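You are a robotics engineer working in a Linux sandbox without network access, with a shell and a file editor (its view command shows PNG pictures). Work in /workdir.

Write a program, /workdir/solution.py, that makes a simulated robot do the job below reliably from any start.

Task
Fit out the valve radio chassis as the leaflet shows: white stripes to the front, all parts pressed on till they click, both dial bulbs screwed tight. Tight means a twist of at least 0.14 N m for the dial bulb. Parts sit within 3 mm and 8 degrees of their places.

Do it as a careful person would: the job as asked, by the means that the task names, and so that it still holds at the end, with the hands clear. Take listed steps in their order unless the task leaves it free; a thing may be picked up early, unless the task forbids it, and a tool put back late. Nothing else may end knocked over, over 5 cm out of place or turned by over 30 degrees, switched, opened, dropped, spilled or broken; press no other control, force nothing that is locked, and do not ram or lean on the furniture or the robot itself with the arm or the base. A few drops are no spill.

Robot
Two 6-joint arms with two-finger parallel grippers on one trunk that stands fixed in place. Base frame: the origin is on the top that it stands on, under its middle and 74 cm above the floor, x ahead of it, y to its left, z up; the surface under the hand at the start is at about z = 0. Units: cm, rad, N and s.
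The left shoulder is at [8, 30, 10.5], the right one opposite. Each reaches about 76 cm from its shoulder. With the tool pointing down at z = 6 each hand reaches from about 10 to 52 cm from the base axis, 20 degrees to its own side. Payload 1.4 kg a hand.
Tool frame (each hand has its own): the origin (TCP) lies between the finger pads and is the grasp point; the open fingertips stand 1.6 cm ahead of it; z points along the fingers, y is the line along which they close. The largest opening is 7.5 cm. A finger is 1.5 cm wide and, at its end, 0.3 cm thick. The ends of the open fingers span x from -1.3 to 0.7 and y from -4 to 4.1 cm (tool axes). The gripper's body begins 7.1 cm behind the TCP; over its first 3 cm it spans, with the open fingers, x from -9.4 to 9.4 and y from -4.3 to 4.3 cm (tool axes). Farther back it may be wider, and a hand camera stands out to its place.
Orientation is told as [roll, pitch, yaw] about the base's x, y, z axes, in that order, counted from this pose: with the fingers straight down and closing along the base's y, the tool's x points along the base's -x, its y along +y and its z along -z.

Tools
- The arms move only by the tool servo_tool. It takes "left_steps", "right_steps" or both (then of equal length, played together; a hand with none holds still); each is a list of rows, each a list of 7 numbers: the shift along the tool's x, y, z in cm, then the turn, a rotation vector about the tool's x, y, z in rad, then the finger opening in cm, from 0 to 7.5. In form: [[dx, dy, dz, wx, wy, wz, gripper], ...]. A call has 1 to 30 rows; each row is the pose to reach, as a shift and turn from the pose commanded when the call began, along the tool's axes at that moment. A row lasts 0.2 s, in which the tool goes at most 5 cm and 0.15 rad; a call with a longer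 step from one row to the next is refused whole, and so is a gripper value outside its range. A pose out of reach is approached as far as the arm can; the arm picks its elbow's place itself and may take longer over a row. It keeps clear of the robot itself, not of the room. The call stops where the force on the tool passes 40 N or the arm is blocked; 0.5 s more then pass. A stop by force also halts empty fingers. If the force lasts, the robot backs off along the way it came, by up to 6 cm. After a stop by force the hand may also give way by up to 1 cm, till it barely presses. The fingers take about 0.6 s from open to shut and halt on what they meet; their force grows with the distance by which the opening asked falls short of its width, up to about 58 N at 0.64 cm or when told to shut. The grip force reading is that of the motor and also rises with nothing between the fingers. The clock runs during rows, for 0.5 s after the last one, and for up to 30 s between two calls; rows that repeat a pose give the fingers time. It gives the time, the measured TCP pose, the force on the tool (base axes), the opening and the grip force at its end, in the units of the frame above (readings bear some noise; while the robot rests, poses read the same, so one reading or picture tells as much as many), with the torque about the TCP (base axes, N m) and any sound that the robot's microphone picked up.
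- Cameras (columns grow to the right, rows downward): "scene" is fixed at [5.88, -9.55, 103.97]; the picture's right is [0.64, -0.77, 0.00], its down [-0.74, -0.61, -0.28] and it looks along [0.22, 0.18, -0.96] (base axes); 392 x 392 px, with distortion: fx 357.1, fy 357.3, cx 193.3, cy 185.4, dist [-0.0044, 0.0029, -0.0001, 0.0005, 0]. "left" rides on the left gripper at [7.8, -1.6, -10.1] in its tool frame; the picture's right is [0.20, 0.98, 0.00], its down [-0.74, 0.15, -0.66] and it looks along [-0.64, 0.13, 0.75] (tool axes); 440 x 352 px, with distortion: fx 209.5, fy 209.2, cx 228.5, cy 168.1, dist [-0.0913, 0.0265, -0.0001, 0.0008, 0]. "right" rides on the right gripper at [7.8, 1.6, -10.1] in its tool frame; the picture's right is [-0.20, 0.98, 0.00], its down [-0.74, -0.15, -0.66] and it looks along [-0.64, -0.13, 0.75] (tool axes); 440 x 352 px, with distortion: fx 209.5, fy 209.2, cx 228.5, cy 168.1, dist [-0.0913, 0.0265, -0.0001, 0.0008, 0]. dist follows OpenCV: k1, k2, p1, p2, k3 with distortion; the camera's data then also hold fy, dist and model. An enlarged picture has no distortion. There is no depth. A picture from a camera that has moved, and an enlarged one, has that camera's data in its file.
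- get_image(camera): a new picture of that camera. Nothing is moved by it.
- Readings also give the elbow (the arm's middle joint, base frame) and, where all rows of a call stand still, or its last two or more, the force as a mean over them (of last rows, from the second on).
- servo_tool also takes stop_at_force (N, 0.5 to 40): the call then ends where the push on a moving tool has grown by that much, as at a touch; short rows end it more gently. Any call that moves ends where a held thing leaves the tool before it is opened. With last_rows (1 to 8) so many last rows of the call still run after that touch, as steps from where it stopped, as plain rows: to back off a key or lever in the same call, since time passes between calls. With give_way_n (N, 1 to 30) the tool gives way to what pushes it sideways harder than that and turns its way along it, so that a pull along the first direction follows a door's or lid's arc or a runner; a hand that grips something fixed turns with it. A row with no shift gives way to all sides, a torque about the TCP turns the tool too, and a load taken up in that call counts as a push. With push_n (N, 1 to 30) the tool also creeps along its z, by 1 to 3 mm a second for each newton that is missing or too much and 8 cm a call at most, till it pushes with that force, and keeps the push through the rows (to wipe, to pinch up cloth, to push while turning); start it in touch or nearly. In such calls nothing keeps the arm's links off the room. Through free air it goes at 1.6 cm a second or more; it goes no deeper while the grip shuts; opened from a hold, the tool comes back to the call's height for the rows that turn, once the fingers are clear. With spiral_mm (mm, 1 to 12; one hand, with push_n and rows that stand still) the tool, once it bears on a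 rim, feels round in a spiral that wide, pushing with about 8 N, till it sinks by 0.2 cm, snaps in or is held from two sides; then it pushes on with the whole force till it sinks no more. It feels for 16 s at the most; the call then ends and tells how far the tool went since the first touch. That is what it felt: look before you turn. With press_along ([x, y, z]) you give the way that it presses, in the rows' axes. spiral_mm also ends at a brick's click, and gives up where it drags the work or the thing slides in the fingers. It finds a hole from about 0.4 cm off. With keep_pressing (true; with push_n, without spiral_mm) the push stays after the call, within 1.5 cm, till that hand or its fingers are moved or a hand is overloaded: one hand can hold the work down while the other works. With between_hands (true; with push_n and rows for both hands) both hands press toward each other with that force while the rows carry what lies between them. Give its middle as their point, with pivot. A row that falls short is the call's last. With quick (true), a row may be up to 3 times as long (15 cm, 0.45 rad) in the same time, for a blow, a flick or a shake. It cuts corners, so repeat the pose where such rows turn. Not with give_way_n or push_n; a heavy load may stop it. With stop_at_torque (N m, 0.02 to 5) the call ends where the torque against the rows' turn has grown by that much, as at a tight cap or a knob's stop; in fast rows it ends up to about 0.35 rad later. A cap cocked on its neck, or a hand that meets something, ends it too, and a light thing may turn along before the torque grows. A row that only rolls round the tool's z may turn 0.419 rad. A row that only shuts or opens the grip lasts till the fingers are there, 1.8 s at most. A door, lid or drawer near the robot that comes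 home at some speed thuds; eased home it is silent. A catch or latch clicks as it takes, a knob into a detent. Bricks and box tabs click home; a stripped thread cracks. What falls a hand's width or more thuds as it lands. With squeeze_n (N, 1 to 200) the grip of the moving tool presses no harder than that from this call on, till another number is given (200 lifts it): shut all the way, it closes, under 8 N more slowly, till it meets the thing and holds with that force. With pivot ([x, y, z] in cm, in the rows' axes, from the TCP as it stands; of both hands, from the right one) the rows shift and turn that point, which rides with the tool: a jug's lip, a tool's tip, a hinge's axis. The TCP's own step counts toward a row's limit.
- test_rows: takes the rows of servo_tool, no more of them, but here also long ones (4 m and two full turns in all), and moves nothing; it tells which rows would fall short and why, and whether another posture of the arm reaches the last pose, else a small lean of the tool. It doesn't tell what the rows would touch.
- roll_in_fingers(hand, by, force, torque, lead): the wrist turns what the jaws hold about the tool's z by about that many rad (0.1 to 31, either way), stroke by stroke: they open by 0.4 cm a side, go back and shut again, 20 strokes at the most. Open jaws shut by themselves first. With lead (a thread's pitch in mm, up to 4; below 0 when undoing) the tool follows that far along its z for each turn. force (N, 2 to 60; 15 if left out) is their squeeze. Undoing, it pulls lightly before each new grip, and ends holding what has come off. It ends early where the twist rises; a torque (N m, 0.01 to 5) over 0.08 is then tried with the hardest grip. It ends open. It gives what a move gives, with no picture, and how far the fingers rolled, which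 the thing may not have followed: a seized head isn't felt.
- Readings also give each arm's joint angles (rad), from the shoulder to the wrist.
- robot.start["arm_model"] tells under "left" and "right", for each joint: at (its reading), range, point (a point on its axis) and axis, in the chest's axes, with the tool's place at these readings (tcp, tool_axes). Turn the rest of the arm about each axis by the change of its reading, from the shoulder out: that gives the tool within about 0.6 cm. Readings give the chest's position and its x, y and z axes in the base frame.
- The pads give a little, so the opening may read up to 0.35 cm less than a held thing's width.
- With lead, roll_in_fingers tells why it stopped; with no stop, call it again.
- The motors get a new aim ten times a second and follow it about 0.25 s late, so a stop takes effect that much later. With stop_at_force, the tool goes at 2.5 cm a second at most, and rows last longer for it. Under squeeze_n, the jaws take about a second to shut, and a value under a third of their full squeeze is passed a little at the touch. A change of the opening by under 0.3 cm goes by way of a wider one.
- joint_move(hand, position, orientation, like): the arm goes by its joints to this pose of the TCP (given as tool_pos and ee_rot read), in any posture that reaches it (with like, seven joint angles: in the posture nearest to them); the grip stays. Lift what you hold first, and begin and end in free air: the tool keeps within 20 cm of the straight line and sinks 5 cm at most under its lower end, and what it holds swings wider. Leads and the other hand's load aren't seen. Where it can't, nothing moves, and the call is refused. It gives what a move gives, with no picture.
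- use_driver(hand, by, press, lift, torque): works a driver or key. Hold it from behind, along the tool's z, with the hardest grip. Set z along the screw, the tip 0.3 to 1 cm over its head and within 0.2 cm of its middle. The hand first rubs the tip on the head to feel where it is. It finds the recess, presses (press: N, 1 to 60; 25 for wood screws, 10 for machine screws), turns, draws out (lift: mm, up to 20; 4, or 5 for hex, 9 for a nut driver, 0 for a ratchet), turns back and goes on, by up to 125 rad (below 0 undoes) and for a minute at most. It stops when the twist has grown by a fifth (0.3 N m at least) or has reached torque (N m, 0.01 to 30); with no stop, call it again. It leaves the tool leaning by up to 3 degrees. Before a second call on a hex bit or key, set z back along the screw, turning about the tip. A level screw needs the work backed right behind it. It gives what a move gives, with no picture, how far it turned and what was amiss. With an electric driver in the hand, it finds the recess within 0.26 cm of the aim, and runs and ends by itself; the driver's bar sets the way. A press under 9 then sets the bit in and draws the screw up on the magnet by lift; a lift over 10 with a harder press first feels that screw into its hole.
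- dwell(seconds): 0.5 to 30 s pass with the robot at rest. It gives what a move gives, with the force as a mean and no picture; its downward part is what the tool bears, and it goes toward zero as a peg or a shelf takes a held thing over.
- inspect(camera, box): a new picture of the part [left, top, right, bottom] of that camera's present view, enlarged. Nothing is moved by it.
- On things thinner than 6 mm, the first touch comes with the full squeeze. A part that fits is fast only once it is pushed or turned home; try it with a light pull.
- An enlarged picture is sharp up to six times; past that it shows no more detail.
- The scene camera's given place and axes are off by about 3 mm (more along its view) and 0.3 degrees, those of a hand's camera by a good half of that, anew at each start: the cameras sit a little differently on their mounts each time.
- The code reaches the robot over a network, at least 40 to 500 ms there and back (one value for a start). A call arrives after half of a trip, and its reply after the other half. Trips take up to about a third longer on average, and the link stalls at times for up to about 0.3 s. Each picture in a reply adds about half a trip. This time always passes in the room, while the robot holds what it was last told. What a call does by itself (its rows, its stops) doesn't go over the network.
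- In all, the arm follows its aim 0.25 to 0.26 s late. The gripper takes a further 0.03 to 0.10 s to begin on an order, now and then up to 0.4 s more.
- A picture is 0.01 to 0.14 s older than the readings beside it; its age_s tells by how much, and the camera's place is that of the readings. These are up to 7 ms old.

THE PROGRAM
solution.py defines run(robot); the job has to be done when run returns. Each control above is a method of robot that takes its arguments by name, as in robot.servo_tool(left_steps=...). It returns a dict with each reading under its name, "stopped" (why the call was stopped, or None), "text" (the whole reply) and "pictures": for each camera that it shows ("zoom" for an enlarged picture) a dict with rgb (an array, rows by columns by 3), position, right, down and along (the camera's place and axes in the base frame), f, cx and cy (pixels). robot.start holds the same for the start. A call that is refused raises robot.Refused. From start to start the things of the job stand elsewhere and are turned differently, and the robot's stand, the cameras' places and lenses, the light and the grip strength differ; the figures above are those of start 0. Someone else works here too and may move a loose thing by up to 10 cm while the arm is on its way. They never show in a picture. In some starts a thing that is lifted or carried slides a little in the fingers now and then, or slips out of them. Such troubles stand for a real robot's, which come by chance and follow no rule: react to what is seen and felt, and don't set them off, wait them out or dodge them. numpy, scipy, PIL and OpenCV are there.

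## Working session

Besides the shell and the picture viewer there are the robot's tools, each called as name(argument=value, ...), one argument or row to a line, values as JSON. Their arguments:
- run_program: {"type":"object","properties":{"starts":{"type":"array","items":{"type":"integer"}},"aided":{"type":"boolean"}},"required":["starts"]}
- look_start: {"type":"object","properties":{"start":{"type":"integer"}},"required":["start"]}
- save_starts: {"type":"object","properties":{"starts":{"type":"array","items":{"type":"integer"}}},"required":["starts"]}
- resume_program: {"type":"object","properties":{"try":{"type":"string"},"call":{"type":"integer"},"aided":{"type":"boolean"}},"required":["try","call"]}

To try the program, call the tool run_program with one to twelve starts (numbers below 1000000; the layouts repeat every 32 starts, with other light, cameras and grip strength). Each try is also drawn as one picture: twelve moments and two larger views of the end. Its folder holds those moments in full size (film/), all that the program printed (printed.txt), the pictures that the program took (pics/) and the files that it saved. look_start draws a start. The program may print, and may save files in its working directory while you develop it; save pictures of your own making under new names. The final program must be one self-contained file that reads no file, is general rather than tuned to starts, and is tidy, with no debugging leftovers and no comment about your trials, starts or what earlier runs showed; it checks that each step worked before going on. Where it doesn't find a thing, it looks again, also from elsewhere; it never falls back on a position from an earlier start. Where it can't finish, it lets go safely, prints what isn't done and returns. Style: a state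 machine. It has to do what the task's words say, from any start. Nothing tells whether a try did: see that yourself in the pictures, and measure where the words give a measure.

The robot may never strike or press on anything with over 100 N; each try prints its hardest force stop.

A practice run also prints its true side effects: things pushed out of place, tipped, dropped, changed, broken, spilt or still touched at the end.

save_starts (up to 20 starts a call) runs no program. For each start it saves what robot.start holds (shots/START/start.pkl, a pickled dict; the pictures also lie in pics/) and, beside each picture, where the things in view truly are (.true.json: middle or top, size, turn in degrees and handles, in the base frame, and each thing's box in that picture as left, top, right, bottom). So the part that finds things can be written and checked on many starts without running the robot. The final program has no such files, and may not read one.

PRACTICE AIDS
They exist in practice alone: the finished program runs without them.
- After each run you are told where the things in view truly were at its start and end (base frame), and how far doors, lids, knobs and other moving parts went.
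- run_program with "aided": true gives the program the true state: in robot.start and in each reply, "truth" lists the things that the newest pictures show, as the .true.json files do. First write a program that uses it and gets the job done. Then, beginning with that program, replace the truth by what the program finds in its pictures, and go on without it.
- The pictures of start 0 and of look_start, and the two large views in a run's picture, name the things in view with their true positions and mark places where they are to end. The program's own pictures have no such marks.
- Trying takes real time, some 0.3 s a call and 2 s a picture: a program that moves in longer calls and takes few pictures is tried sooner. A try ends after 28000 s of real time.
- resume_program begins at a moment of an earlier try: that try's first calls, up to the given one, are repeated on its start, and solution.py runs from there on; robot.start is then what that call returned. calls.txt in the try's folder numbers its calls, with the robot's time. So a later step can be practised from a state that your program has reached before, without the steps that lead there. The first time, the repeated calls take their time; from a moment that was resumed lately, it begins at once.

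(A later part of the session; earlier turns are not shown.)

```bash
cd /workdir && ls . src exp tmp runs shots | head -150 && cat src/a_geom.py
```

```text
.:
dev.py
exp
mont.py
pics
runs
sheet.py
shots
solution.py
src
start0
tmp

exp:
chassis_model.py
e1.py
e2.py
e3.py
part_models.py
t1.py
t2.py
t3.py
t4.py

runs:
003_start5
004_start22
005_start30
006_start22
006_start5
006_start9
007_start30
007_start5
008_start5

shots:
0
1
10
12
13
14
15
16
17
18
19
2
20
21
22
23
24
26
27
28
29
3
30
31
4
5
6
7
8
9

src:
a_geom.py
b_vision.py
x_exp.py

tmp:
ba0.pkl
ba1.pkl
m.png
sheet0.png
sheet1.png
sheet2.png
sheet3.png
sheet4.png
import numpy as np
import cv2
from scipy.spatial import ConvexHull
from scipy.spatial.transform import Rotation

EX, EY, EZ = np.eye(3)
TOOL_DOWN = np.diag([-1.0, 1.0, -1.0])


def unit(v):
    return v / np.maximum(np.linalg.norm(v, axis=-1, keepdims=True), 1e-12)


def wrap(a):
    return (a + np.pi) % (2 * np.pi) - np.pi


def rot(v):
    return Rotation.from_rotvec(np.array(v, float)).as_matrix()


def rotvec(R):
    return Rotation.from_matrix(R).as_rotvec()


def rot_z(a):
    return rot(np.multiply.outer(a, EZ))


def rot_y(a):
    return rot(np.multiply.outer(a, EY))


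def pose(R=np.eye(3), p=(0, 0, 0)):
    R, p = np.asarray(R, float), np.asarray(p, float)
    T = np.zeros(np.broadcast_shapes(R.shape[:-2], p.shape[:-1]) + (4, 4))
    T[..., :3, :3], T[..., :3, 3], T[..., 3, 3] = R, p, 1
    return T


def inv(T):
    R = np.swapaxes(T[..., :3, :3], -1, -2)
    return pose(R, -(R @ T[..., :3, 3:])[..., 0])


def apply(T, points):
    return np.asarray(points, float) @ np.swapaxes(T[..., :3, :3], -1, -2) + (T[..., None, :3, 3] if T.ndim > 2 else T[:3, 3])


def shifted(T, d):
    return pose(T[..., :3, :3], T[..., :3, 3] + d)


def blend(A, B, s):
    s = np.asarray(s, float)[..., None]
    return pose(rot(s * rotvec(B[:3, :3] @ A[:3, :3].T)) @ A[:3, :3], A[:3, 3] + s * (B[:3, 3] - A[:3, 3]))


def apart(A, B):
    """Distance and angle between two poses."""
    return np.linalg.norm(A[:3, 3] - B[:3, 3]), np.linalg.norm(rotvec(A[:3, :3] @ B[:3, :3].T))


# ---------------------------------------------------------------- arm kinematics
# Joints are counted alike for both arms: swing, shoulder, elbow, wrist pitch, wrist yaw, roll.
SHOULDER_OUT, SHOULDER_Z, UPPER_ARM, FOREARM, FOREARM_BEND = 2.0, 10.5, 26.4, 25.224, 0.2402
WRIST_LINK, HAND_LENGTH, HAND_OFFSET = 7.406, 16.625, 4.40
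JOINT_LOW = np.array([-2.58, -1.536, 0.035, -1.536, -1.536, -2.059])
JOINT_HIGH = np.array([2.58, 2.059, 3.054, 1.536, 1.536, 2.059])
ARM_BASE = {"left": np.array([6.0, 30.0, 0.0]), "right": np.array([6.0, -30.0, 0.0])}


def joints_from_reading(side, angles):
    s = -1.0 if side == "left" else 1.0
    return np.array([s * angles[0], angles[1], angles[3], angles[4], s * (angles[5] - np.pi / 2), s * angles[6]])


def arm_chain(side, q):
    """Tool pose, and a point and the axis of every joint, for joint angles of any leading shape."""
    q = np.asarray(q, float)
    c, s = np.cos(q[..., :1]), np.sin(q[..., :1])
    out, across = c * EX + s * EY, c * EY - s * EX

    def in_plane(a):
        return np.sin(a) * out + np.cos(a) * EZ

    pitch = np.cumsum(q[..., 1:4], axis=-1)
    shoulder = ARM_BASE[side] + SHOULDER_OUT * out + SHOULDER_Z * EZ
    elbow = shoulder + UPPER_ARM * in_plane(pitch[..., :1])
    wrist = elbow + FOREARM * in_plane(pitch[..., 1:2] - FOREARM_BEND)
    ahead, under = in_plane(pitch[..., 2:]), in_plane(pitch[..., 2:] + np.pi / 2)
    centre = wrist + WRIST_LINK * ahead
    z = np.cos(q[..., 4:5]) * ahead + np.sin(q[..., 4:5]) * np.cross(under, ahead)
    x = np.cos(q[..., 5:]) * under + np.sin(q[..., 5:]) * np.cross(z, under)
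    T = pose(np.stack([x, np.cross(z, x), z], -1), centre + HAND_LENGTH * z + HAND_OFFSET * x)
    zero = np.zeros_like(out)
    return (T, np.stack([zero + ARM_BASE[side], shoulder, elbow, wrist, centre, centre], -2),
            np.stack([zero + EZ, across, across, across, under, z], -2))


def forward(side, q):
    return arm_chain(side, q)[0]


def inverse(side, T):
    """Joint angles for tool poses, and how far they stay inside their ranges (below 0: out of reach)."""
    x, z = T[..., :3, 0], T[..., :3, 2]
    centre = T[..., :3, 3] - HAND_LENGTH * z - HAND_OFFSET * x - ARM_BASE[side]
    swing = np.arctan2(centre[..., 1], centre[..., 0])
    c, s = np.cos(swing)[..., None], np.sin(swing)[..., None]
    out, across = c * EX + s * EY, c * EY - s * EX
    pitch = np.arctan2((z * out).sum(-1), z[..., 2]) % (2 * np.pi)
    yaw = -np.arcsin(np.clip((z * across).sum(-1), -1, 1))
    under = np.cos(pitch)[..., None] * out - np.sin(pitch)[..., None] * EZ
    roll = np.arctan2((x * np.cross(z, under)).sum(-1), (x * under).sum(-1))
    radius = np.hypot(centre[..., 0], centre[..., 1])
    r = radius - SHOULDER_OUT - WRIST_LINK * np.sin(pitch)
    h = centre[..., 2] - SHOULDER_Z - WRIST_LINK * np.cos(pitch)
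    cosine = (r * r + h * h - UPPER_ARM ** 2 - FOREARM ** 2) / (2 * UPPER_ARM * FOREARM)
    bend = np.arccos(np.clip(cosine, -1, 1))
    shoulder = np.arctan2(r, h) - np.arctan2(FOREARM * np.sin(bend), UPPER_ARM + FOREARM * np.cos(bend))
    elbow = bend + FOREARM_BEND
    q = np.stack([swing, shoulder, elbow, pitch - shoulder - elbow, yaw, roll], -1)
    margin = np.minimum(q - JOINT_LOW, JOINT_HIGH - q).min(-1)
    return q, np.minimum(margin, np.minimum(bend - 0.25, (radius - 5.0) / 20))


def jacobian(side, q, point=None):
    """Shift (cm) of a point on the tool and turn (rad) of the tool, in base axes, for each joint."""
    T, points, axes = arm_chain(side, q)
    point = T[:3, 3] if point is None else point
    return np.vstack([np.cross(axes, point - points).T, axes.T])


def pose_from_reading(side, reply):
    R = Rotation.from_euler("xyz", reply[side + "_ee_rot"]).as_matrix() @ TOOL_DOWN
    return pose(R, reply[side + "_tool_pos"])
```

```bash
cd /workdir && cat src/b_vision.py src/x_exp.py
```

```text
# ---------------------------------------------------------------- shapes
def tone(colour, against=None):
    """The way in colour space in which a face stands out from its neighbour or from any background."""
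    if colour is None:
        return np.zeros(3)
    colour = np.array(colour, float)
    if against is not None:
        step = colour - against
    else:
        step = colour - colour.mean() + 0.3 * (colour.mean() - 115)
    return unit(step) if np.linalg.norm(step) > 12 else np.zeros(3)


def hull_planes(points):
    return np.unique(ConvexHull(points).equations.round(5), axis=0)


class Solids:
    """Convex bodies, each given by its planes: they hide things from a camera and stand in the arm's way."""

    def __init__(self, bodies=()):
        self.bodies = list(bodies)
        self.planes = np.vstack(self.bodies) if self.bodies else np.zeros((0, 4))
        self.starts = np.cumsum([0] + [len(b) for b in self.bodies[:-1]])

    def at(self, T):
        back = inv(T)
        return Solids([b @ back for b in self.bodies])

    def __add__(self, other):
        return Solids(self.bodies + other.bodies)

    def hide(self, eye, points):
        if not self.bodies or not len(points):
            return np.zeros(len(points), bool)
        rays = points - eye
        height = self.planes[:, :3] @ eye + self.planes[:, 3]
        slope = rays @ self.planes[:, :3].T
        slope[np.abs(slope) < 1e-9] = 1e-9
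        t = -height / slope
        enter = np.maximum.reduceat(np.where(slope < 0, t, 0.0), self.starts, axis=1)
        leave = np.minimum.reduceat(np.where(slope > 0, t, 1.0), self.starts, axis=1)
        return ((leave - enter) * np.linalg.norm(rays, axis=1)[:, None] > 0.03).any(1)

    def distance(self, points):
        """For each point a lower bound of its distance from the nearest body."""
        if not self.bodies:
            return np.full(points.shape[:-1], 99.0)
        height = points @ self.planes[:, :3].T + self.planes[:, 3]
        return np.maximum.reduceat(height, self.starts, axis=-1).min(-1)


class Shape:
    """The edges by which a thing is recognised. Each lies between two faces, the first on its left."""

    def __init__(self):
        self.blocks, self.bodies = [], []

    def add(self, a, b, first, second, colours, sharp, weight=1.0):
        both = colours[0] is not None and colours[1] is not None
        fields = (a, b, first, second, tone(colours[0]), -tone(colours[1]),
                  tone(colours[0], colours[1]) if both else tone(colours[0]) - tone(colours[1]), [float(sharp), weight])
        count = len(np.atleast_2d(a))
        self.blocks.append(np.hstack([np.broadcast_to(f, (count, np.shape(f)[-1])) for f in fields]))

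    def patch(self, corners, colour, ground, weight=1.0, sides=None):
        """A flat mark; its corners run anticlockwise as seen from outside."""
        corners = np.array(corners, float)
        normal = unit(np.cross(corners[1] - corners[0], corners[2] - corners[1]))
        sides = slice(None) if sides is None else list(sides)
        self.add(corners[sides], np.roll(corners, -1, 0)[sides], normal, normal, (colour, ground), True, weight)

    def label(self, x, y, z, length, width, colour, ground, weight=1.0):
        self.patch([(x + i * length / 2, y + j * width / 2, z) for i, j in ((-1, -1), (1, -1), (1, 1), (-1, 1))],
                   colour, ground, weight)

    def disc(self, x, y, z, radius, colour, ground, weight=1.0):
        a = np.arange(16) * np.pi / 8
        radius = radius * 1.013
        self.patch(np.stack([x + radius * np.cos(a), y + radius * np.sin(a), z + 0 * a], 1), colour, ground, weight)

    def lathe(self, x, y, profile, weight=1.0, sides=32, solid=True):
        """A round body. Profile rows, from below: radius, height, colour from there on, and whether it is a rim."""
        a = np.arange(sides) * 2 * np.pi / sides
        out = np.stack([np.cos(a), np.sin(a), 0 * a], 1)
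        facing = unit(out + np.roll(out, -1, 0))
        rings = [np.array([x, y, z]) + r * out for r, z, _, _ in profile]
        normals = [-EZ + 0 * out]
        for (r0, z0, _, _), (r1, z1, _, _) in zip(profile, profile[1:]):
            normals.append(unit((z1 - z0) * facing + (r0 - r1) * EZ))
        normals.append(EZ + 0 * out)
        for k, (r, z, colour, rim) in enumerate(profile):
            if rim is not None and r > 0:
                self.add(rings[k], np.roll(rings[k], -1, 0), normals[k + 1], normals[k],
                         (colour, profile[max(k - 1, 0)][2]), rim, weight)
            if k + 1 < len(profile) and profile[k + 1][1] > z + 1e-3:
                self.add(rings[k], rings[k + 1], np.roll(normals[k + 1], 1, 0), normals[k + 1], (colour, colour), False, weight)
                if solid:
                    corners = [np.array([x, y, h]) + max(s - 0.03, 0.01) * out[::sides // 8]
                               for s, h in ((r, z), profile[k + 1][:2])]
                    self.bodies.append(hull_planes(np.vstack(corners)))

    def box(self, low, high, colour, weight=1.0, foot=True):
        ends = np.array([low, high], float)
        for axis in range(3):
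            i, j = (axis + 1) % 3, (axis + 2) % 3
            for u, v in ((0, 0), (0, 1), (1, 0), (1, 1)):
                a, b = ends.copy()
                a[i] = b[i] = ends[u, i]
                a[j] = b[j] = ends[v, j]
                faces = [(2 * u - 1) * np.eye(3)[i], (2 * v - 1) * np.eye(3)[j]]
                if foot or b[2] > low[2]:
                    self.add(a, b, *faces[::-1 if u == v else 1], (colour, colour), True, weight)
        self.bodies.append(box_planes(ends[0] + 0.02, ends[1] - 0.02))

    def done(self):
        self.edges, self.solids = np.vstack(self.blocks), Solids(self.bodies)
        return self

    def outline(self, view, T, blockers, count):
        """About so many visible points on the edges: edge numbers, places along them, tones and weights."""
        eye = apply(inv(T), view.camera[:3, 3])
        e = self.edges
        towards = unit(eye - e[:, 0:3])
        first, second = (towards * e[:, 6:9]).sum(1), (towards * e[:, 9:12]).sum(1)
        crease = (first > 0.08) & (second > 0.08) & (e[:, 21] > 0)
        index = np.flatnonzero(crease | (first * second < 0))
        (a, depth_a), (b, depth_b) = view.project(apply(T, e[index, 0:3])), view.project(apply(T, e[index, 3:6]))
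        near = (np.minimum(depth_a, depth_b) > 1.5) & (np.maximum(a, b) > 0).all(1) & (np.minimum(a, b) < view.size).all(1)
        index, length = index[near], np.minimum(np.linalg.norm(a - b, axis=1), 400)[near]
        length = length * np.minimum(e[index, 22], 1.0)
        reach = np.cumsum(length)
        marks = np.arange(0.5, reach[-1], max(reach[-1] / count, 1.5)) if len(reach) else np.zeros(0)
        slot = np.searchsorted(reach, marks)
        index, along = index[slot], 1 - (reach[slot] - marks) / length[slot]
        local = self.points(index, along)[0]
        points = apply(T, local)
        pixels, depth = view.project(points)
        seen = (depth > 1.5) & (pixels > 4).all(1) & (pixels < view.size - 5).all(1)
        seen[seen] = ~self.solids.hide(eye, local[seen])
        seen[seen] = ~(view.blockers + blockers).hide(view.camera[:3, 3], points[seen])
        index, along = index[seen], along[seen]
        tones = np.where(crease[index, None], e[index, 18:21], np.where(first[index, None] > 0, e[index, 12:15], e[index, 15:18]))
        return index, along, tones, np.maximum(e[index, 22], 1.0)

    def points(self, index, along):
        a, b = self.edges[index, 0:3], self.edges[index, 3:6]
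        return a + along[:, None] * (b - a), unit(b - a)


def box_planes(low, high):
    return np.vstack([np.c_[np.eye(3), -np.array(high, float)], np.c_[-np.eye(3), np.array(low, float)]])


# ---------------------------------------------------------------- pictures
def sample(image, pixels):
    pixels = np.asarray(pixels, np.float32)
    return cv2.remap(image, pixels[..., 0], pixels[..., 1], cv2.INTER_LINEAR, borderMode=cv2.BORDER_REPLICATE)


class View:
    """A picture with its lens, the place of its camera and what is known to block its sight."""

    def __init__(self, picture, camera=None, blockers=Solids()):
        self.rgb = np.asarray(picture["rgb"], np.uint8)
        self.size = np.array(self.rgb.shape[1::-1])
        self.focal = np.array([picture["f"], picture.get("fy", picture["f"])])
        self.centre = np.array([picture["cx"], picture["cy"]])
        self.dist = np.array(picture.get("dist", np.zeros(5)), float)
        if camera is None:
            u, _, v = np.linalg.svd(np.array([picture["right"], picture["down"], picture["along"]]).T)
            camera = pose(u @ v, picture["position"])
        self.camera, self.blockers = camera, blockers
        self.slopes = self.maps = None

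    def project(self, points):
        local = (points - self.camera[:3, 3]) @ self.camera[:3, :3]
        flat = local[..., :2] / np.maximum(local[..., 2:], 0.1)
        if self.dist.any():
            k1, k2, p1, p2, k3 = self.dist
            x, y = flat[..., :1], flat[..., 1:]
            r2 = np.minimum(x * x + y * y, 3.0)
            flat = flat * (1 + r2 * (k1 + r2 * (k2 + r2 * k3))) + np.concatenate(
                [2 * p1 * x * y + p2 * (r2 + 2 * x * x), p1 * (r2 + 2 * y * y) + 2 * p2 * x * y], -1)
        return flat * self.focal + self.centre, local[..., 2]

    def rays(self, pixels):
        flat = (np.array(pixels, float).reshape(-1, 2) - self.centre) / self.focal
        if self.dist.any():
            flat = cv2.undistortPoints(flat[:, None], np.eye(3), self.dist)[:, 0]
        return unit(np.c_[flat, np.ones(len(flat))]) @ self.camera[:3, :3].T

    def on_level(self, pixels, z):
        rays, eye = self.rays(pixels), self.camera[:3, 3]
        return eye + rays * ((z - eye[2]) / np.minimum(rays[:, 2], -0.02))[:, None]

    def gradients(self):
        if self.slopes is None:
            smooth = cv2.GaussianBlur(self.rgb.astype(np.float32), (0, 0), 0.7)
            self.slopes = [cv2.Sobel(smooth, cv2.CV_32F, i, 1 - i, scale=1 / 8) for i in (1, 0)]
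        return self.slopes

    def edge_maps(self):
        """How much each pixel looks like an edge, for eight directions."""
        if self.maps is None:
            gx, gy = self.gradients()
            xx, yy, xy = (gx * gx).sum(2), (gy * gy).sum(2), (gx * gy).sum(2)
            a = np.arange(8, dtype=np.float32)[:, None, None] * np.float32(np.pi / 8)
            c, s = np.cos(a), np.sin(a)
            strength = np.sqrt(np.maximum(c * c * xx + 2 * c * s * xy + s * s * yy, 0))
            strength = np.maximum(strength - 1.5 * np.roll(strength, 4, 0) - 1.0, 0)
            self.maps = strength / (strength + 6)
        return self.maps

    def normals(self, points, tangents):
        """Pixels of edge points and the directions across the edges, towards their first faces."""
        pixels = self.project(points)[0]
        along = unit(self.project(points + 0.01 * tangents)[0] - pixels)
        return pixels, np.stack([along[:, 1], -along[:, 0]], 1)

    def nearest_edges(self, pixels, normals, tones, reach):
        """How far across each point the likeliest edge lies, and how clear it is (0 to 1)."""
        steps = np.arange(-int(reach) - 1, int(reach) + 2)
        where = pixels[:, None] + steps[None, :, None] * normals[:, None]
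        gx, gy = (sample(g, where) for g in self.gradients())
        nx, ny = normals[:, None, :1], normals[:, None, 1:]
        across, lengthwise = gx * nx + gy * ny, gx * ny - gy * nx
        size = np.linalg.norm(across, axis=2)
        toned = np.linalg.norm(tones, axis=1)[:, None] > 0.1
        strength = np.where(toned, 0.3 * size + 0.7 * (across * unit(tones)[:, None]).sum(2), size)
        clear = np.maximum(strength - 0.8 * np.linalg.norm(lengthwise, axis=2) - 0.7, 0)
        clear = (clear / (clear + 5))[:, 1:-1]
        before, here, after = strength[:, :-2], strength[:, 1:-1], strength[:, 2:]
        clear = clear * ((here >= before) & (here > after))
        best = np.argmax(clear * np.exp(-0.5 * (steps[1:-1] / (0.9 * reach)) ** 2), axis=1)
        pick = (np.arange(len(best)), best)
        bulge = np.maximum(2 * here[pick] - before[pick] - after[pick], 1e-6)
        return steps[1:-1][best] + np.clip((after[pick] - before[pick]) / (2 * bulge), -0.5, 0.5), clear[pick]


# ---------------------------------------------------------------- fitting shapes to pictures
def nudged(T, step):
    return pose(rot(step[3:]) @ T[:3, :3], T[:3, 3] + step[:3])


def difference(T, T0):
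    return np.r_[T[:3, 3] - T0[:3, 3], rotvec(T[:3, :3] @ T0[:3, :3].T)]


def spread(shift, turn, axes=np.eye(3)):
    """The covariance of a pose whose shifts and turns along these axes have these standard deviations."""
    basis = np.kron(np.eye(2), axes)
    return basis @ np.diag(np.r_[np.ones(3) * shift, np.ones(3) * turn] ** 2) @ basis.T


def lever(arm):
    """How a pose error about one point reads at a point so far away."""
    L = np.eye(6)
    L[:3, 3:] = np.cross(arm, np.eye(3))
    return L


class Fit:
    def __init__(self, T, information=np.zeros((6, 6)), score=0.0, count=0, surprise=0.0):
        self.T, self.information, self.score, self.count, self.surprise = T, information, score, count, surprise


def fit_shape(shape, T, views, prior, reaches=(8, 5, 3, 2), blockers=Solids(), mean=None, count=500):
    """Draws a shape's edges onto those of the pictures. The score tells what share of them was found."""
    mean = T if mean is None else mean
    stiffness = np.linalg.inv(prior)
    for reach in reaches:
        found, total, seen = [], 0.0, 0
        for view in views:
            index, along, tones, weights = shape.outline(view, T, blockers, count)
            if len(index):
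                local, tangents = shape.points(index, along)
                pixels, normals = view.normals(apply(T, local), tangents @ T[:3, :3].T)
                offsets, clear = view.nearest_edges(pixels, normals, tones, reach)
                found.append((view, local, pixels + offsets[:, None] * normals, normals, clear * weights))
                total, seen = total + weights.sum(), seen + len(index)
        if seen < 12:
            return Fit(T)
        for width in (max(0.6 * reach, 0.8), max(0.35 * reach, 0.6), max(0.2 * reach, 0.5)):
            information, pull, score = np.zeros((6, 6)), np.zeros(6), 0.0
            for view, local, targets, normals, weights in found:
                points = apply(T, local)
                pixels = view.project(points)[0]
                slope = ((view.project(points + 0.001 * np.eye(3)[:, None])[0] - pixels) * normals).sum(2).T * 1000
                rows = np.hstack([slope, np.cross(points - T[:3, 3], slope)])
                gaps = ((targets - pixels) * normals).sum(1)
                trust = weights / (1 + (gaps / width) ** 2) ** 2 / (6 * width ** 2)
                information += rows.T @ (rows * trust[:, None])
                pull += rows.T @ (trust * gaps)
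                score += (weights * np.exp(-0.5 * (gaps / 0.9) ** 2)).sum()
            T = nudged(T, np.linalg.solve(information + stiffness, pull - stiffness @ difference(T, mean)))
    off = difference(T, mean)
    return Fit(T, information, score / total, seen, float(np.sqrt(off @ stiffness @ off)))


def best_shifts(shape, T, view, reach, blockers=Solids(), count=300, keep=1):
    """The shifts in the picture, up to so many pixels, at which the shape's outline meets the most edges."""
    index, along, _, weights = shape.outline(view, T, blockers, count)
    if len(index) < 12:
        return []
    local, tangents = shape.points(index, along)
    pixels, normals = view.normals(apply(T, local), tangents @ T[:3, :3].T)
    direction = np.rint(np.arctan2(normals[:, 1], normals[:, 0]) * 8 / np.pi).astype(int) % 8
    maps, reach = view.edge_maps(), int(reach)
    total = np.zeros((2 * reach + 1, 2 * reach + 1), np.float32)
    for d, (x, y), weight in zip(direction, np.rint(pixels).astype(int), weights):
        x0, y0 = max(x - reach, 0), max(y - reach, 0)
        window = maps[d, y0:y + reach + 1, x0:x + reach + 1]
        top, left = y0 - y + reach, x0 - x + reach
        total[top:top + window.shape[0], left:left + window.shape[1]] += weight * window
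    total = cv2.GaussianBlur(total / np.float32(weights.sum()), (0, 0), 1.0)
    ys, xs = np.nonzero(total >= cv2.dilate(total, np.ones((7, 7))))
    order = np.argsort(-total[ys, xs])[:keep]
    middle = pixels.mean(0)
    return [(float(total[y, x]), middle, middle + (x - reach, y - reach)) for y, x in zip(ys[order], xs[order])]


def search_shape(shape, guesses, view, prior, reach, blockers=Solids(), mean=None, level=None, tries=3, count=500):
    """Fits a shape from the best of many guesses, each slid over the picture (on a level, if one is given)."""
    starts = []
    eye = view.camera[:3, 3]
    for T in guesses:
        for value, old, new in best_shifts(shape, T, view, reach, blockers, keep=2):
            if level is None:
                a, b = view.rays([old, new])
                turn = rot(np.cross(a, b))
                starts.append((value, pose(turn, eye - turn @ eye) @ T))
            else:
                a, b = view.on_level([old, new], level)
                starts.append((value, shifted(T, b - a)))
    starts.sort(key=lambda s: -s[0])
    fits = [fit_shape(shape, T, [view], prior, (6, 4, 3, 2), blockers, mean, count) for _, T in starts[:tries]]
    return max(fits, key=lambda f: f.score, default=Fit(guesses[0]))
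import pickle, time
np.set_printoptions(precision=3,suppress=True,linewidth=190)
def tool_rot(yaw=0.,tilt=0.):
    return rot_z(yaw)@rot_y(-tilt)@TOOL_DOWN
class Rec:
    def __init__(s,robot):
        s.robot=robot; s.log=[]; s.cmd={}; s.grip={'left':7.5,'right':7.5}; s.last=robot.start
        for side in ('left','right'): s.cmd[side]=pose_from_reading(side,robot.start)
    def call(s,name,**kw):
        r=getattr(s.robot,name)(**kw)
        if 'clock' in r: s.last=r
        s.log.append((name,kw,r,{k:v.copy() for k,v in s.cmd.items()}))
        return r
    def meas(s,side): return pose_from_reading(side,s.last)
    def q(s,side): return joints_from_reading(side,s.last[side+'_joint angles'])
    def jm(s,side,T):
        s.cmd[side]=T
        return s.call('joint_move',hand=side,position=T[:3,3].tolist(),orientation=Rotation.from_matrix(T[:3,:3]@TOOL_DOWN).as_euler('xyz').tolist())
    def rows(s,side,poses,grip=None,**kw):
        if grip is not None: s.grip[side]=grip
        for k in range(0,len(poses),30):
            rows=[]
            for T in poses[k:k+30]:
                D=inv(s.cmd[side])@T
                rows.append([*D[:3,3].tolist(),*rotvec(D[:3,:3]).tolist(),s.grip[side]])
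            s.cmd[side]=T
            r=s.call('servo_tool',**{side+'_steps':rows},**kw)
        return r
    def go(s,side,T,step=2.5,turn=0.1,hold=0,**kw):
        d,a=apart(s.cmd[side],T); n=max(1,int(np.ceil(max(d/step,a/turn))))
        return s.rows(side,list(blend(s.cmd[side],T,np.arange(1,n+1)/n))+[T]*hold,**kw)
    def save(s): pickle.dump((s.robot.start,s.log),open('log.pkl','wb'))
def zoom_on(R,cam,X,size):
    p=R.robot.start['pictures'][cam]
    v=View(p)
    if cam!='scene': v.camera=R.meas(cam)@inv(pose_from_reading(cam,R.robot.start))@v.camera
    uv,d=v.project(np.array(X,float)); h=size/2/d*v.focal[0]
    return R.call('inspect',camera=cam,box=[int(max(uv[0]-h,0)),int(max(uv[1]-h,0)),int(min(uv[0]+h,v.size[0])),int(min(uv[1]+h,v.size[1]))])
def jgo(R,side,T,step=0.07,**kw):
    q1=inverse(side,R.cmd[side])[0]; q2,m=inverse(side,T)
    if m<0: print('unreachable',T[:3,3],q2); return False
    n=int(np.abs(q2-q1).max()/step*1.5)+1
    R.rows(side,list(forward(side,q1+(q2-q1)*np.arange(1,n+1)[:,None]/n)),**kw); return True
def read_joints(side,reply):
    q=joints_from_reading(side,reply[side+'_joint angles'])
    J=np.vstack([jacobian(side,q)*np.array([100]*3+[1500]*3)[:,None],np.eye(6)*2000])
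    gap=difference(pose_from_reading(side,reply),forward(side,q))*np.array([100]*3+[1500]*3)
    return q+np.linalg.lstsq(J,np.r_[gap,np.zeros(6)],rcond=None)[0]
```

```bash
cd /workdir && cat dev.py mont.py exp/chassis_model.py exp/part_models.py
```

```text
import json,pickle,glob,os,sys,time
exec(open('/workdir/src/a_geom.py').read())
np.set_printoptions(precision=3,suppress=True,linewidth=190)
from mont import mont
def loadpic(path):
    d=json.load(open(path[:-4]+'.json')); d['rgb']=cv2.imread(path)[:,:,::-1].copy(); return d
def campose(p):
    R=np.array([p['right'],p['down'],p['along']]).T; u,_,v=np.linalg.svd(R); return pose(u@v,p['position'])
def proj(p,X,C=None):
    C=campose(p) if C is None else C
    Y=apply(inv(C),X); x=Y[...,:2]/Y[...,2:]
    if 'dist' in p:
        k1,k2,p1,p2,k3=p['dist']; r2=(x*x).sum(-1,keepdims=True); a,b=x[...,:1],x[...,1:]
        x=x*(1+k1*r2+k2*r2*r2)+np.concatenate([2*p1*a*b+p2*(r2+2*a*a),p1*(r2+2*b*b)+2*p2*a*b],-1)
    return x*[p['f'],p.get('fy',p['f'])]+[p['cx'],p['cy']]
def backproj(p,uv,z,C=None):
    C=campose(p) if C is None else C
    uv=np.array(uv,float).reshape(-1,2)
    K=np.array([[p['f'],0,p['cx']],[0,p.get('fy',p['f']),p['cy']],[0,0,1]])
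    x=cv2.undistortPoints(uv[:,None],K,np.array(p.get('dist',[0]*5),float))[:,0]
    d=np.c_[x,np.ones(len(x))]@C[:3,:3].T
    return C[:3,3]+d*((z-C[2,3])/d[:,2])[:,None]
exec(open('/workdir/src/b_vision.py').read())
def overlay(view,items,scale=2,blockers=Solids(),count=900):
    im=cv2.resize(view.rgb[:,:,::-1],None,fx=scale,fy=scale,interpolation=cv2.INTER_CUBIC)
    for shape,T in items:
        i,a,t,w=shape.outline(view,T,blockers,count)
        if not len(i): continue
        l,tg=shape.points(i,a); px,n=view.normals(apply(T,l),tg@T[:3,:3].T)
        o,c=view.nearest_edges(px,n,t,2)
        for p,oo,cc in zip(px,o,c):
            good=cc>0.15 and abs(oo)<1
            cv2.circle(im,tuple(np.rint(((p+.5)*scale-.5)*16).astype(int)),10,(0,255,0) if good else (0,0,255),-1,cv2.LINE_AA,4)
    return im
def log_pics(run):
    start,log=pickle.load(open(run+'/log.pkl','rb')); last=start; out=[]
    for k,(name,kw,r,cmd) in enumerate(log):
        if 'clock' in r: last=r
        for c,p in r['pictures'].items(): out.append(dict(k=k,cam=kw.get('camera'),zoom=c=='zoom',pic=p,read=last,reply=r))
    return out
def bundle(build,P,free,groups,reaches=(6,4,3,3,2,2),blockers=Solids(),count=700,psig=0.5,lens=False):
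    """groups: list of dict(T=,views=[..],prior=cov,mean=); refines shape parameters and poses together."""
    P=dict(P); P0=dict(P); L=np.zeros(5 if lens else 0)
    def setlens(v,L):
        if not lens: return
        if not hasattr(v,'base'): v.base=(v.focal.copy(),v.centre.copy(),v.dist.copy())
        z=not v.base[2].any()
        v.focal=v.base[0]*(1+L[0]*1e-2*(not z)); v.centre=v.base[1]+(L[1:3] if z else L[3:5])
    for reach in reaches:
        S=build(P); D=[build({**P,k:P[k]+1e-3}) for k in free]
        n=len(free)+len(L); H=np.eye(n)/psig**2; g=np.r_[[(P0[k]-P[k]) for k in free],-L]/psig**2; keep=[]; sc=[]
        for G in groups:
            T=G['T']; St=np.linalg.inv(G['prior']); A=St.copy(); b=-St@difference(T,G['mean']); B=np.zeros((6,n)); C=np.zeros((n,n)); c=np.zeros(n); s=0;tot=1e-9
            for v in G['views']:
                setlens(v,L)
                i,a,t,w=S.outline(v,T,blockers,count)
                if len(i)<10: continue
                l,tg=S.points(i,a); X=apply(T,l); px,nr=v.normals(X,tg@T[:3,:3].T); o,cl=v.nearest_edges(px,nr,t,reach)
                sl=((v.project(X+0.001*np.eye(3)[:,None])[0]-px)*nr).sum(2).T*1000
                Jp=np.hstack([sl,np.cross(X-T[:3,3],sl)])
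                Jm=[(((d.points(i,a)[0]-l)@T[:3,:3].T)*sl).sum(1)*1000 for d in D]
                for k in range(len(L)):
                    setlens(v,L+1e-3*np.eye(5)[k]); Jm.append(((v.project(X)[0]-px)*nr).sum(1)*1000)
                setlens(v,L); Jm=np.array(Jm).T
                wd=max(0.4*reach,0.6); W=cl/(1+(o/wd)**2)**2/(6*wd*wd)
                A+=Jp.T@(Jp*W[:,None]); b+=Jp.T@(W*o); B+=Jp.T@(Jm*W[:,None]); C+=Jm.T@(Jm*W[:,None]); c+=Jm.T@(W*o)
                s+=(cl*np.exp(-.5*(o/.9)**2)).sum(); tot+=len(o)
            Ai=np.linalg.inv(A); H+=C-B.T@Ai@B; g+=c-B.T@Ai@b; keep.append((Ai,B,b)); sc.append(s/tot); G['score']=s/tot; G['info']=A-St
        x=np.linalg.solve(H,g)
        for k,d in zip(free,x): P[k]+=d
        L=L+x[len(free):]
        for G,(Ai,B,b) in zip(groups,keep): G['T']=nudged(G['T'],Ai@(b-B@x))
    sd=np.sqrt(np.diag(np.linalg.inv(H)))
    print('score %.3f'%np.mean(sc),' '.join(f'{k}={P[k]:.3f}({s*100:.1f})' for k,s in zip(free,sd)),L)
    return P
import sys,cv2,numpy as np
def mont(files,out,cols=4,scale=1.0,label=True):
    ims=[cv2.imread(f) if isinstance(f,str) else f for f in files]
    ims=[cv2.resize(i,None,fx=scale,fy=scale,interpolation=cv2.INTER_CUBIC) if scale!=1 else i.copy() for i in ims]
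    h=max(i.shape[0] for i in ims); w=max(i.shape[1] for i in ims)
    rows=(len(ims)+cols-1)//cols
    M=np.zeros((rows*h,min(cols,len(ims))*w,3),np.uint8)
    for k,i in enumerate(ims):
        if label and isinstance(files[k],str): cv2.putText(i,files[k].split('/')[-1][:-4],(3,14),0,0.45,(0,255,255),1)
        M[k//cols*h:k//cols*h+i.shape[0],k%cols*w:k%cols*w+i.shape[1]]=i
    cv2.imwrite(out,M)
if __name__=='__main__':
    mont(sys.argv[3:],'tmp/m.png',int(sys.argv[1]),float(sys.argv[2]))
P0=dict(top=4.0,hx=10.5,hy=16.5,bx=7.2,mx=0.4,fx=-7.3,lbx=4.35,lmx=-2.45,lfx=-9.3,ll=1.0,lw=1.4,y1=13.5,y2=7.2,y3=1.0,y4=-5.6,pitch=5.6,by=14.0,uy=9.6,ky=4.9,
 sr=1.95,sh=5.5,cr=1.7,ch=5.5,ringr=2.0,ringh=4.6,capr=1.7,caph=5.5,caphole=0.45,hole=0.27,h1=1.05,h2=0.8,h2x=0.0,h3=0.6,stw=0.4,st0=1.0,
 blx=1.1,bly=1.9,blh=5.5,bp=0.95,bhole=0.35,ur=0.85,ui=0.55,uh=5.5,kr=0.25,kh=5.8,tx0=5.0,tx1=9.6,ty0=-15.8,ty1=-10.0,th=8.8)
PLATE,BAKELITE,CHARCOAL,WHITE,BLACK=(135,138,130),(70,45,36),(48,46,42),(235,232,222),(14,12,10)
def chassis(P):
    globals().update(P)
    s=Shape()
    s.box((-hx,-hy,0),(hx,hy,top),None,0.25,foot=False)
    s.box((tx0,ty0,top),(tx1,ty1,th),CHARCOAL,0.5,foot=False)
    L=[(lbx,y1,(200,200,195)),(lbx,y2,(62,85,135)),(lbx,y3,(62,85,135)),(lbx,y4,(70,70,66)),(lfx,by,(205,115,70)),(lfx,-by,(220,205,160))]
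    L+=[(lmx,pitch*(2.5-k),c) for k,c in enumerate([(70,130,80),(180,70,62),(200,160,55),(180,70,62),(115,75,135),(175,135,70)])]
    for x,y,c in L: s.label(x,y,top,ll,lw,c,PLATE,1.5)
    for x,y,coil in [(bx,y1,0),(bx,y4,0)]+[(mx,pitch*(2.5-k),k%2==0) for k in range(6)]:
        r,h=(cr,ch) if coil else (sr,sh)
        if coil: s.lathe(x,y,[(ringr,top,None,None),(ringr,ringh,None,None)],0.5)
        s.lathe(x,y,[(r,ringh if coil else top,BAKELITE,False),(r,h,BAKELITE,False)])
        for dx,dy in ((h1,0),(h2x,h2),(h2x,-h2),(-h3,0)): s.disc(x+dx,y+dy,h,hole,BLACK,BAKELITE,0.5)
        s.patch([(x-r,y-stw/2,h),(x-st0,y-stw/2,h),(x-st0,y+stw/2,h),(x-r,y+stw/2,h)],WHITE,BAKELITE,1.0,sides=(0,1,2))
    for y in (y2,y3):
        s.lathe(bx,y,[(capr,top,CHARCOAL,False),(capr,caph,CHARCOAL,False)]); s.disc(bx,y,caph,caphole,BLACK,CHARCOAL,0.5)
    for g in (1,-1):
        s.box((fx-blx,g*by-bly,top),(fx+blx,g*by+bly,blh),CHARCOAL)
        for d in (1,-1): s.disc(fx,g*by+d*bp,blh,bhole,BLACK,CHARCOAL,0.5)
        s.lathe(fx,g*uy,[(ur,top,None,None),(ur,uh,None,True)]); s.disc(fx,g*uy,uh,ui,None,None)
    for y in (-ky,0,ky): s.lathe(fx,y,[(kr,top+.5,(190,150,50),None),(kr,kh,(190,150,50),False)],sides=16)
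    return s.done()
def finger_bodies(w,pad=0.15):
    B=[]
    for g in (1,-1):
        pts=[(x,g*(w/2+y),z) for x,y,z in [(0.7+pad,-pad,1.6+pad),(-1.3-pad,-pad,1.6+pad),(0.7+pad,0.4+pad,1.6+pad),(-1.3-pad,0.4+pad,1.6+pad),(0.9,-pad,-5.5),(0.9,3.0,-5.5),(-9,-pad,-5.5),(-9,3.0,-5.5)]]
        B.append(hull_planes(np.array(pts)))
    B.append(box_planes((-9.5,-6,-16),(1.0,6,-5.2)))
    return Solids(B)
BASE,WHITE,FORMER=(28,26,26),(215,208,198),(135,85,45)
PINS=((0.98,0),(0,0.8),(0,-0.8),(-0.65,0))
def valve(P,colour,glass):
    s=Shape(); br,bh=P['br'],P['bh']
    s.lathe(0,0,[(br,0,BASE,False),(br,bh,BASE,True)])
    s.lathe(0,0,[(r,z,colour,None if k==0 else False) for k,(r,z) in enumerate(glass)])
    w=P['sw']/2; x=-br-P['so']
    s.patch([(x,w,P['s0']),(x,-w,P['s0']),(x,-w,P['s1']),(x,w,P['s1'])],WHITE,BASE,2.0)
    for x,y in PINS: s.lathe(x,y,[(P['pr'],-P['pl'],None,False),(P['pr'],0,None,None)],sides=16)
    return s.done()
VP=dict(br=1.5,bh=2.1,sw=0.35,so=0.02,s0=0.15,s1=2.0,pr=0.17,pl=1.5)
def glass(P,n): return [(P[f'r{k}'],P[f'z{k}']) for k in range(n)]
def G(*rz): return {f'{c}{k}':v for k,p in enumerate(rz) for c,v in zip('rz',p)}
RED={**VP,**G((1.45,2.1),(1.7,3.0),(1.7,7.3),(1.2,8.6),(0.5,9.0))}
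BLK={**VP,**G((1.4,2.1),(1.45,3.2),(2.1,6.6),(2.0,7.8),(1.4,9.0),(0.5,9.4))}
CLR={**VP,**G((1.4,2.1),(1.5,3.2),(2.05,6.0),(2.0,7.0),(1.3,8.2),(1.25,9.3),(0.5,9.9))}
red=lambda P,c=(170,42,35): valve(P,c,glass(P,5))
blk=lambda P: valve(P,(50,46,46),glass(P,6))
clr=lambda P: valve(P,None,glass(P,7))
CAN=dict(r=2.2,h=7.2,c=0.25,cz=0.25,ri=1.5)
def can(P):
    s=Shape(); s.lathe(0,0,[(P['r'],0,None,False),(P['r'],P['h']-P['cz'],None,True),(P['r']-P['c'],P['h'],None,True)]); return s.done()
COIL=dict(r=1.45,rw=1.55,w0=1.15,w1=3.85,h=4.6,rt=1.3,c=0.1,sw=0.35,s0=0.5,s1=1.42,pr=0.17,pl=1.5)
def coil(P,colour):
    s=Shape(); h=P['h']
    s.lathe(0,0,[(P['r'],0,FORMER,True),(P['r'],P['w0'],colour,None),(P['rw'],P['w0']+.05,colour,True),(P['rw'],P['w1']-.05,colour,True),(P['r'],P['w1'],FORMER,None),(P['r'],h-P['c'],FORMER,False),(P['r']-P['c'],h-.02,FORMER,False)])
    s.disc(0,0,h,P['rt'],colour,FORMER)
    w=P['sw']/2; s.patch([(-P['s1'],-w,h+.02),(-P['s0'],-w,h+.02),(-P['s0'],w,h+.02),(-P['s1'],w,h+.02)],WHITE,colour,2.0,sides=(0,1,2))
    for x,y in PINS: s.lathe(x,y,[(P['pr'],-P['pl'],None,False),(P['pr'],0,None,None)],sides=16)
    return s.done()
CAP=dict(r=1.5,rn=1.3,n=0.5,b0=1.4,b1=5.9,h=6.8,c=0.15,pr=0.35,pl=1.5)
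def cap(P):
    s=Shape(); B=(55,90,160); M=(170,170,165)
    s.lathe(0,0,[(P['rn'],0,None,True),(P['rn'],P['n']-.05,None,None),(P['r'],P['n'],M,True),(P['r'],P['b0'],B,True),(P['r'],P['b1'],M,True),(P['r'],P['h']-P['c'],None,False),(P['r']-P['c'],P['h'],None,True)])
    s.lathe(0,0,[(P['pr']-.1,-P['pl'],None,False),(P['pr'],-P['pl']+.15,None,False),(P['pr'],0,None,None)],sides=16)
    return s.done()
KNOB=dict(r=1.27,h=1.9,c=0.08)
def knob(P,colour=(60,35,25)):
    s=Shape(); s.lathe(0,0,[(P['r'],0,colour,False),(P['r'],P['h']-P['c'],colour,False),(P['r']-P['c'],P['h'],colour,False)]); return s.done()
BLOCK=dict(a=0.8,b=1.6,h=1.9,p=0.95,pr=0.2,pl=1.4)
def block(P,colour):
    s=Shape(); s.box((-P['a'],-P['b'],0),(P['a'],P['b'],P['h']),colour)
    for y in (-P['p'],P['p']): s.lathe(0,y,[(P['pr'],-P['pl'],None,False),(P['pr'],0,None,None)],sides=16)
    return s.done()
def lying(x,y,z,heading,roll=0.):
    "part z axis horizontal along heading"
    return pose(rot_z(heading)@rot_y(np.pi/2)@rot_z(roll),(x,y,z))
```

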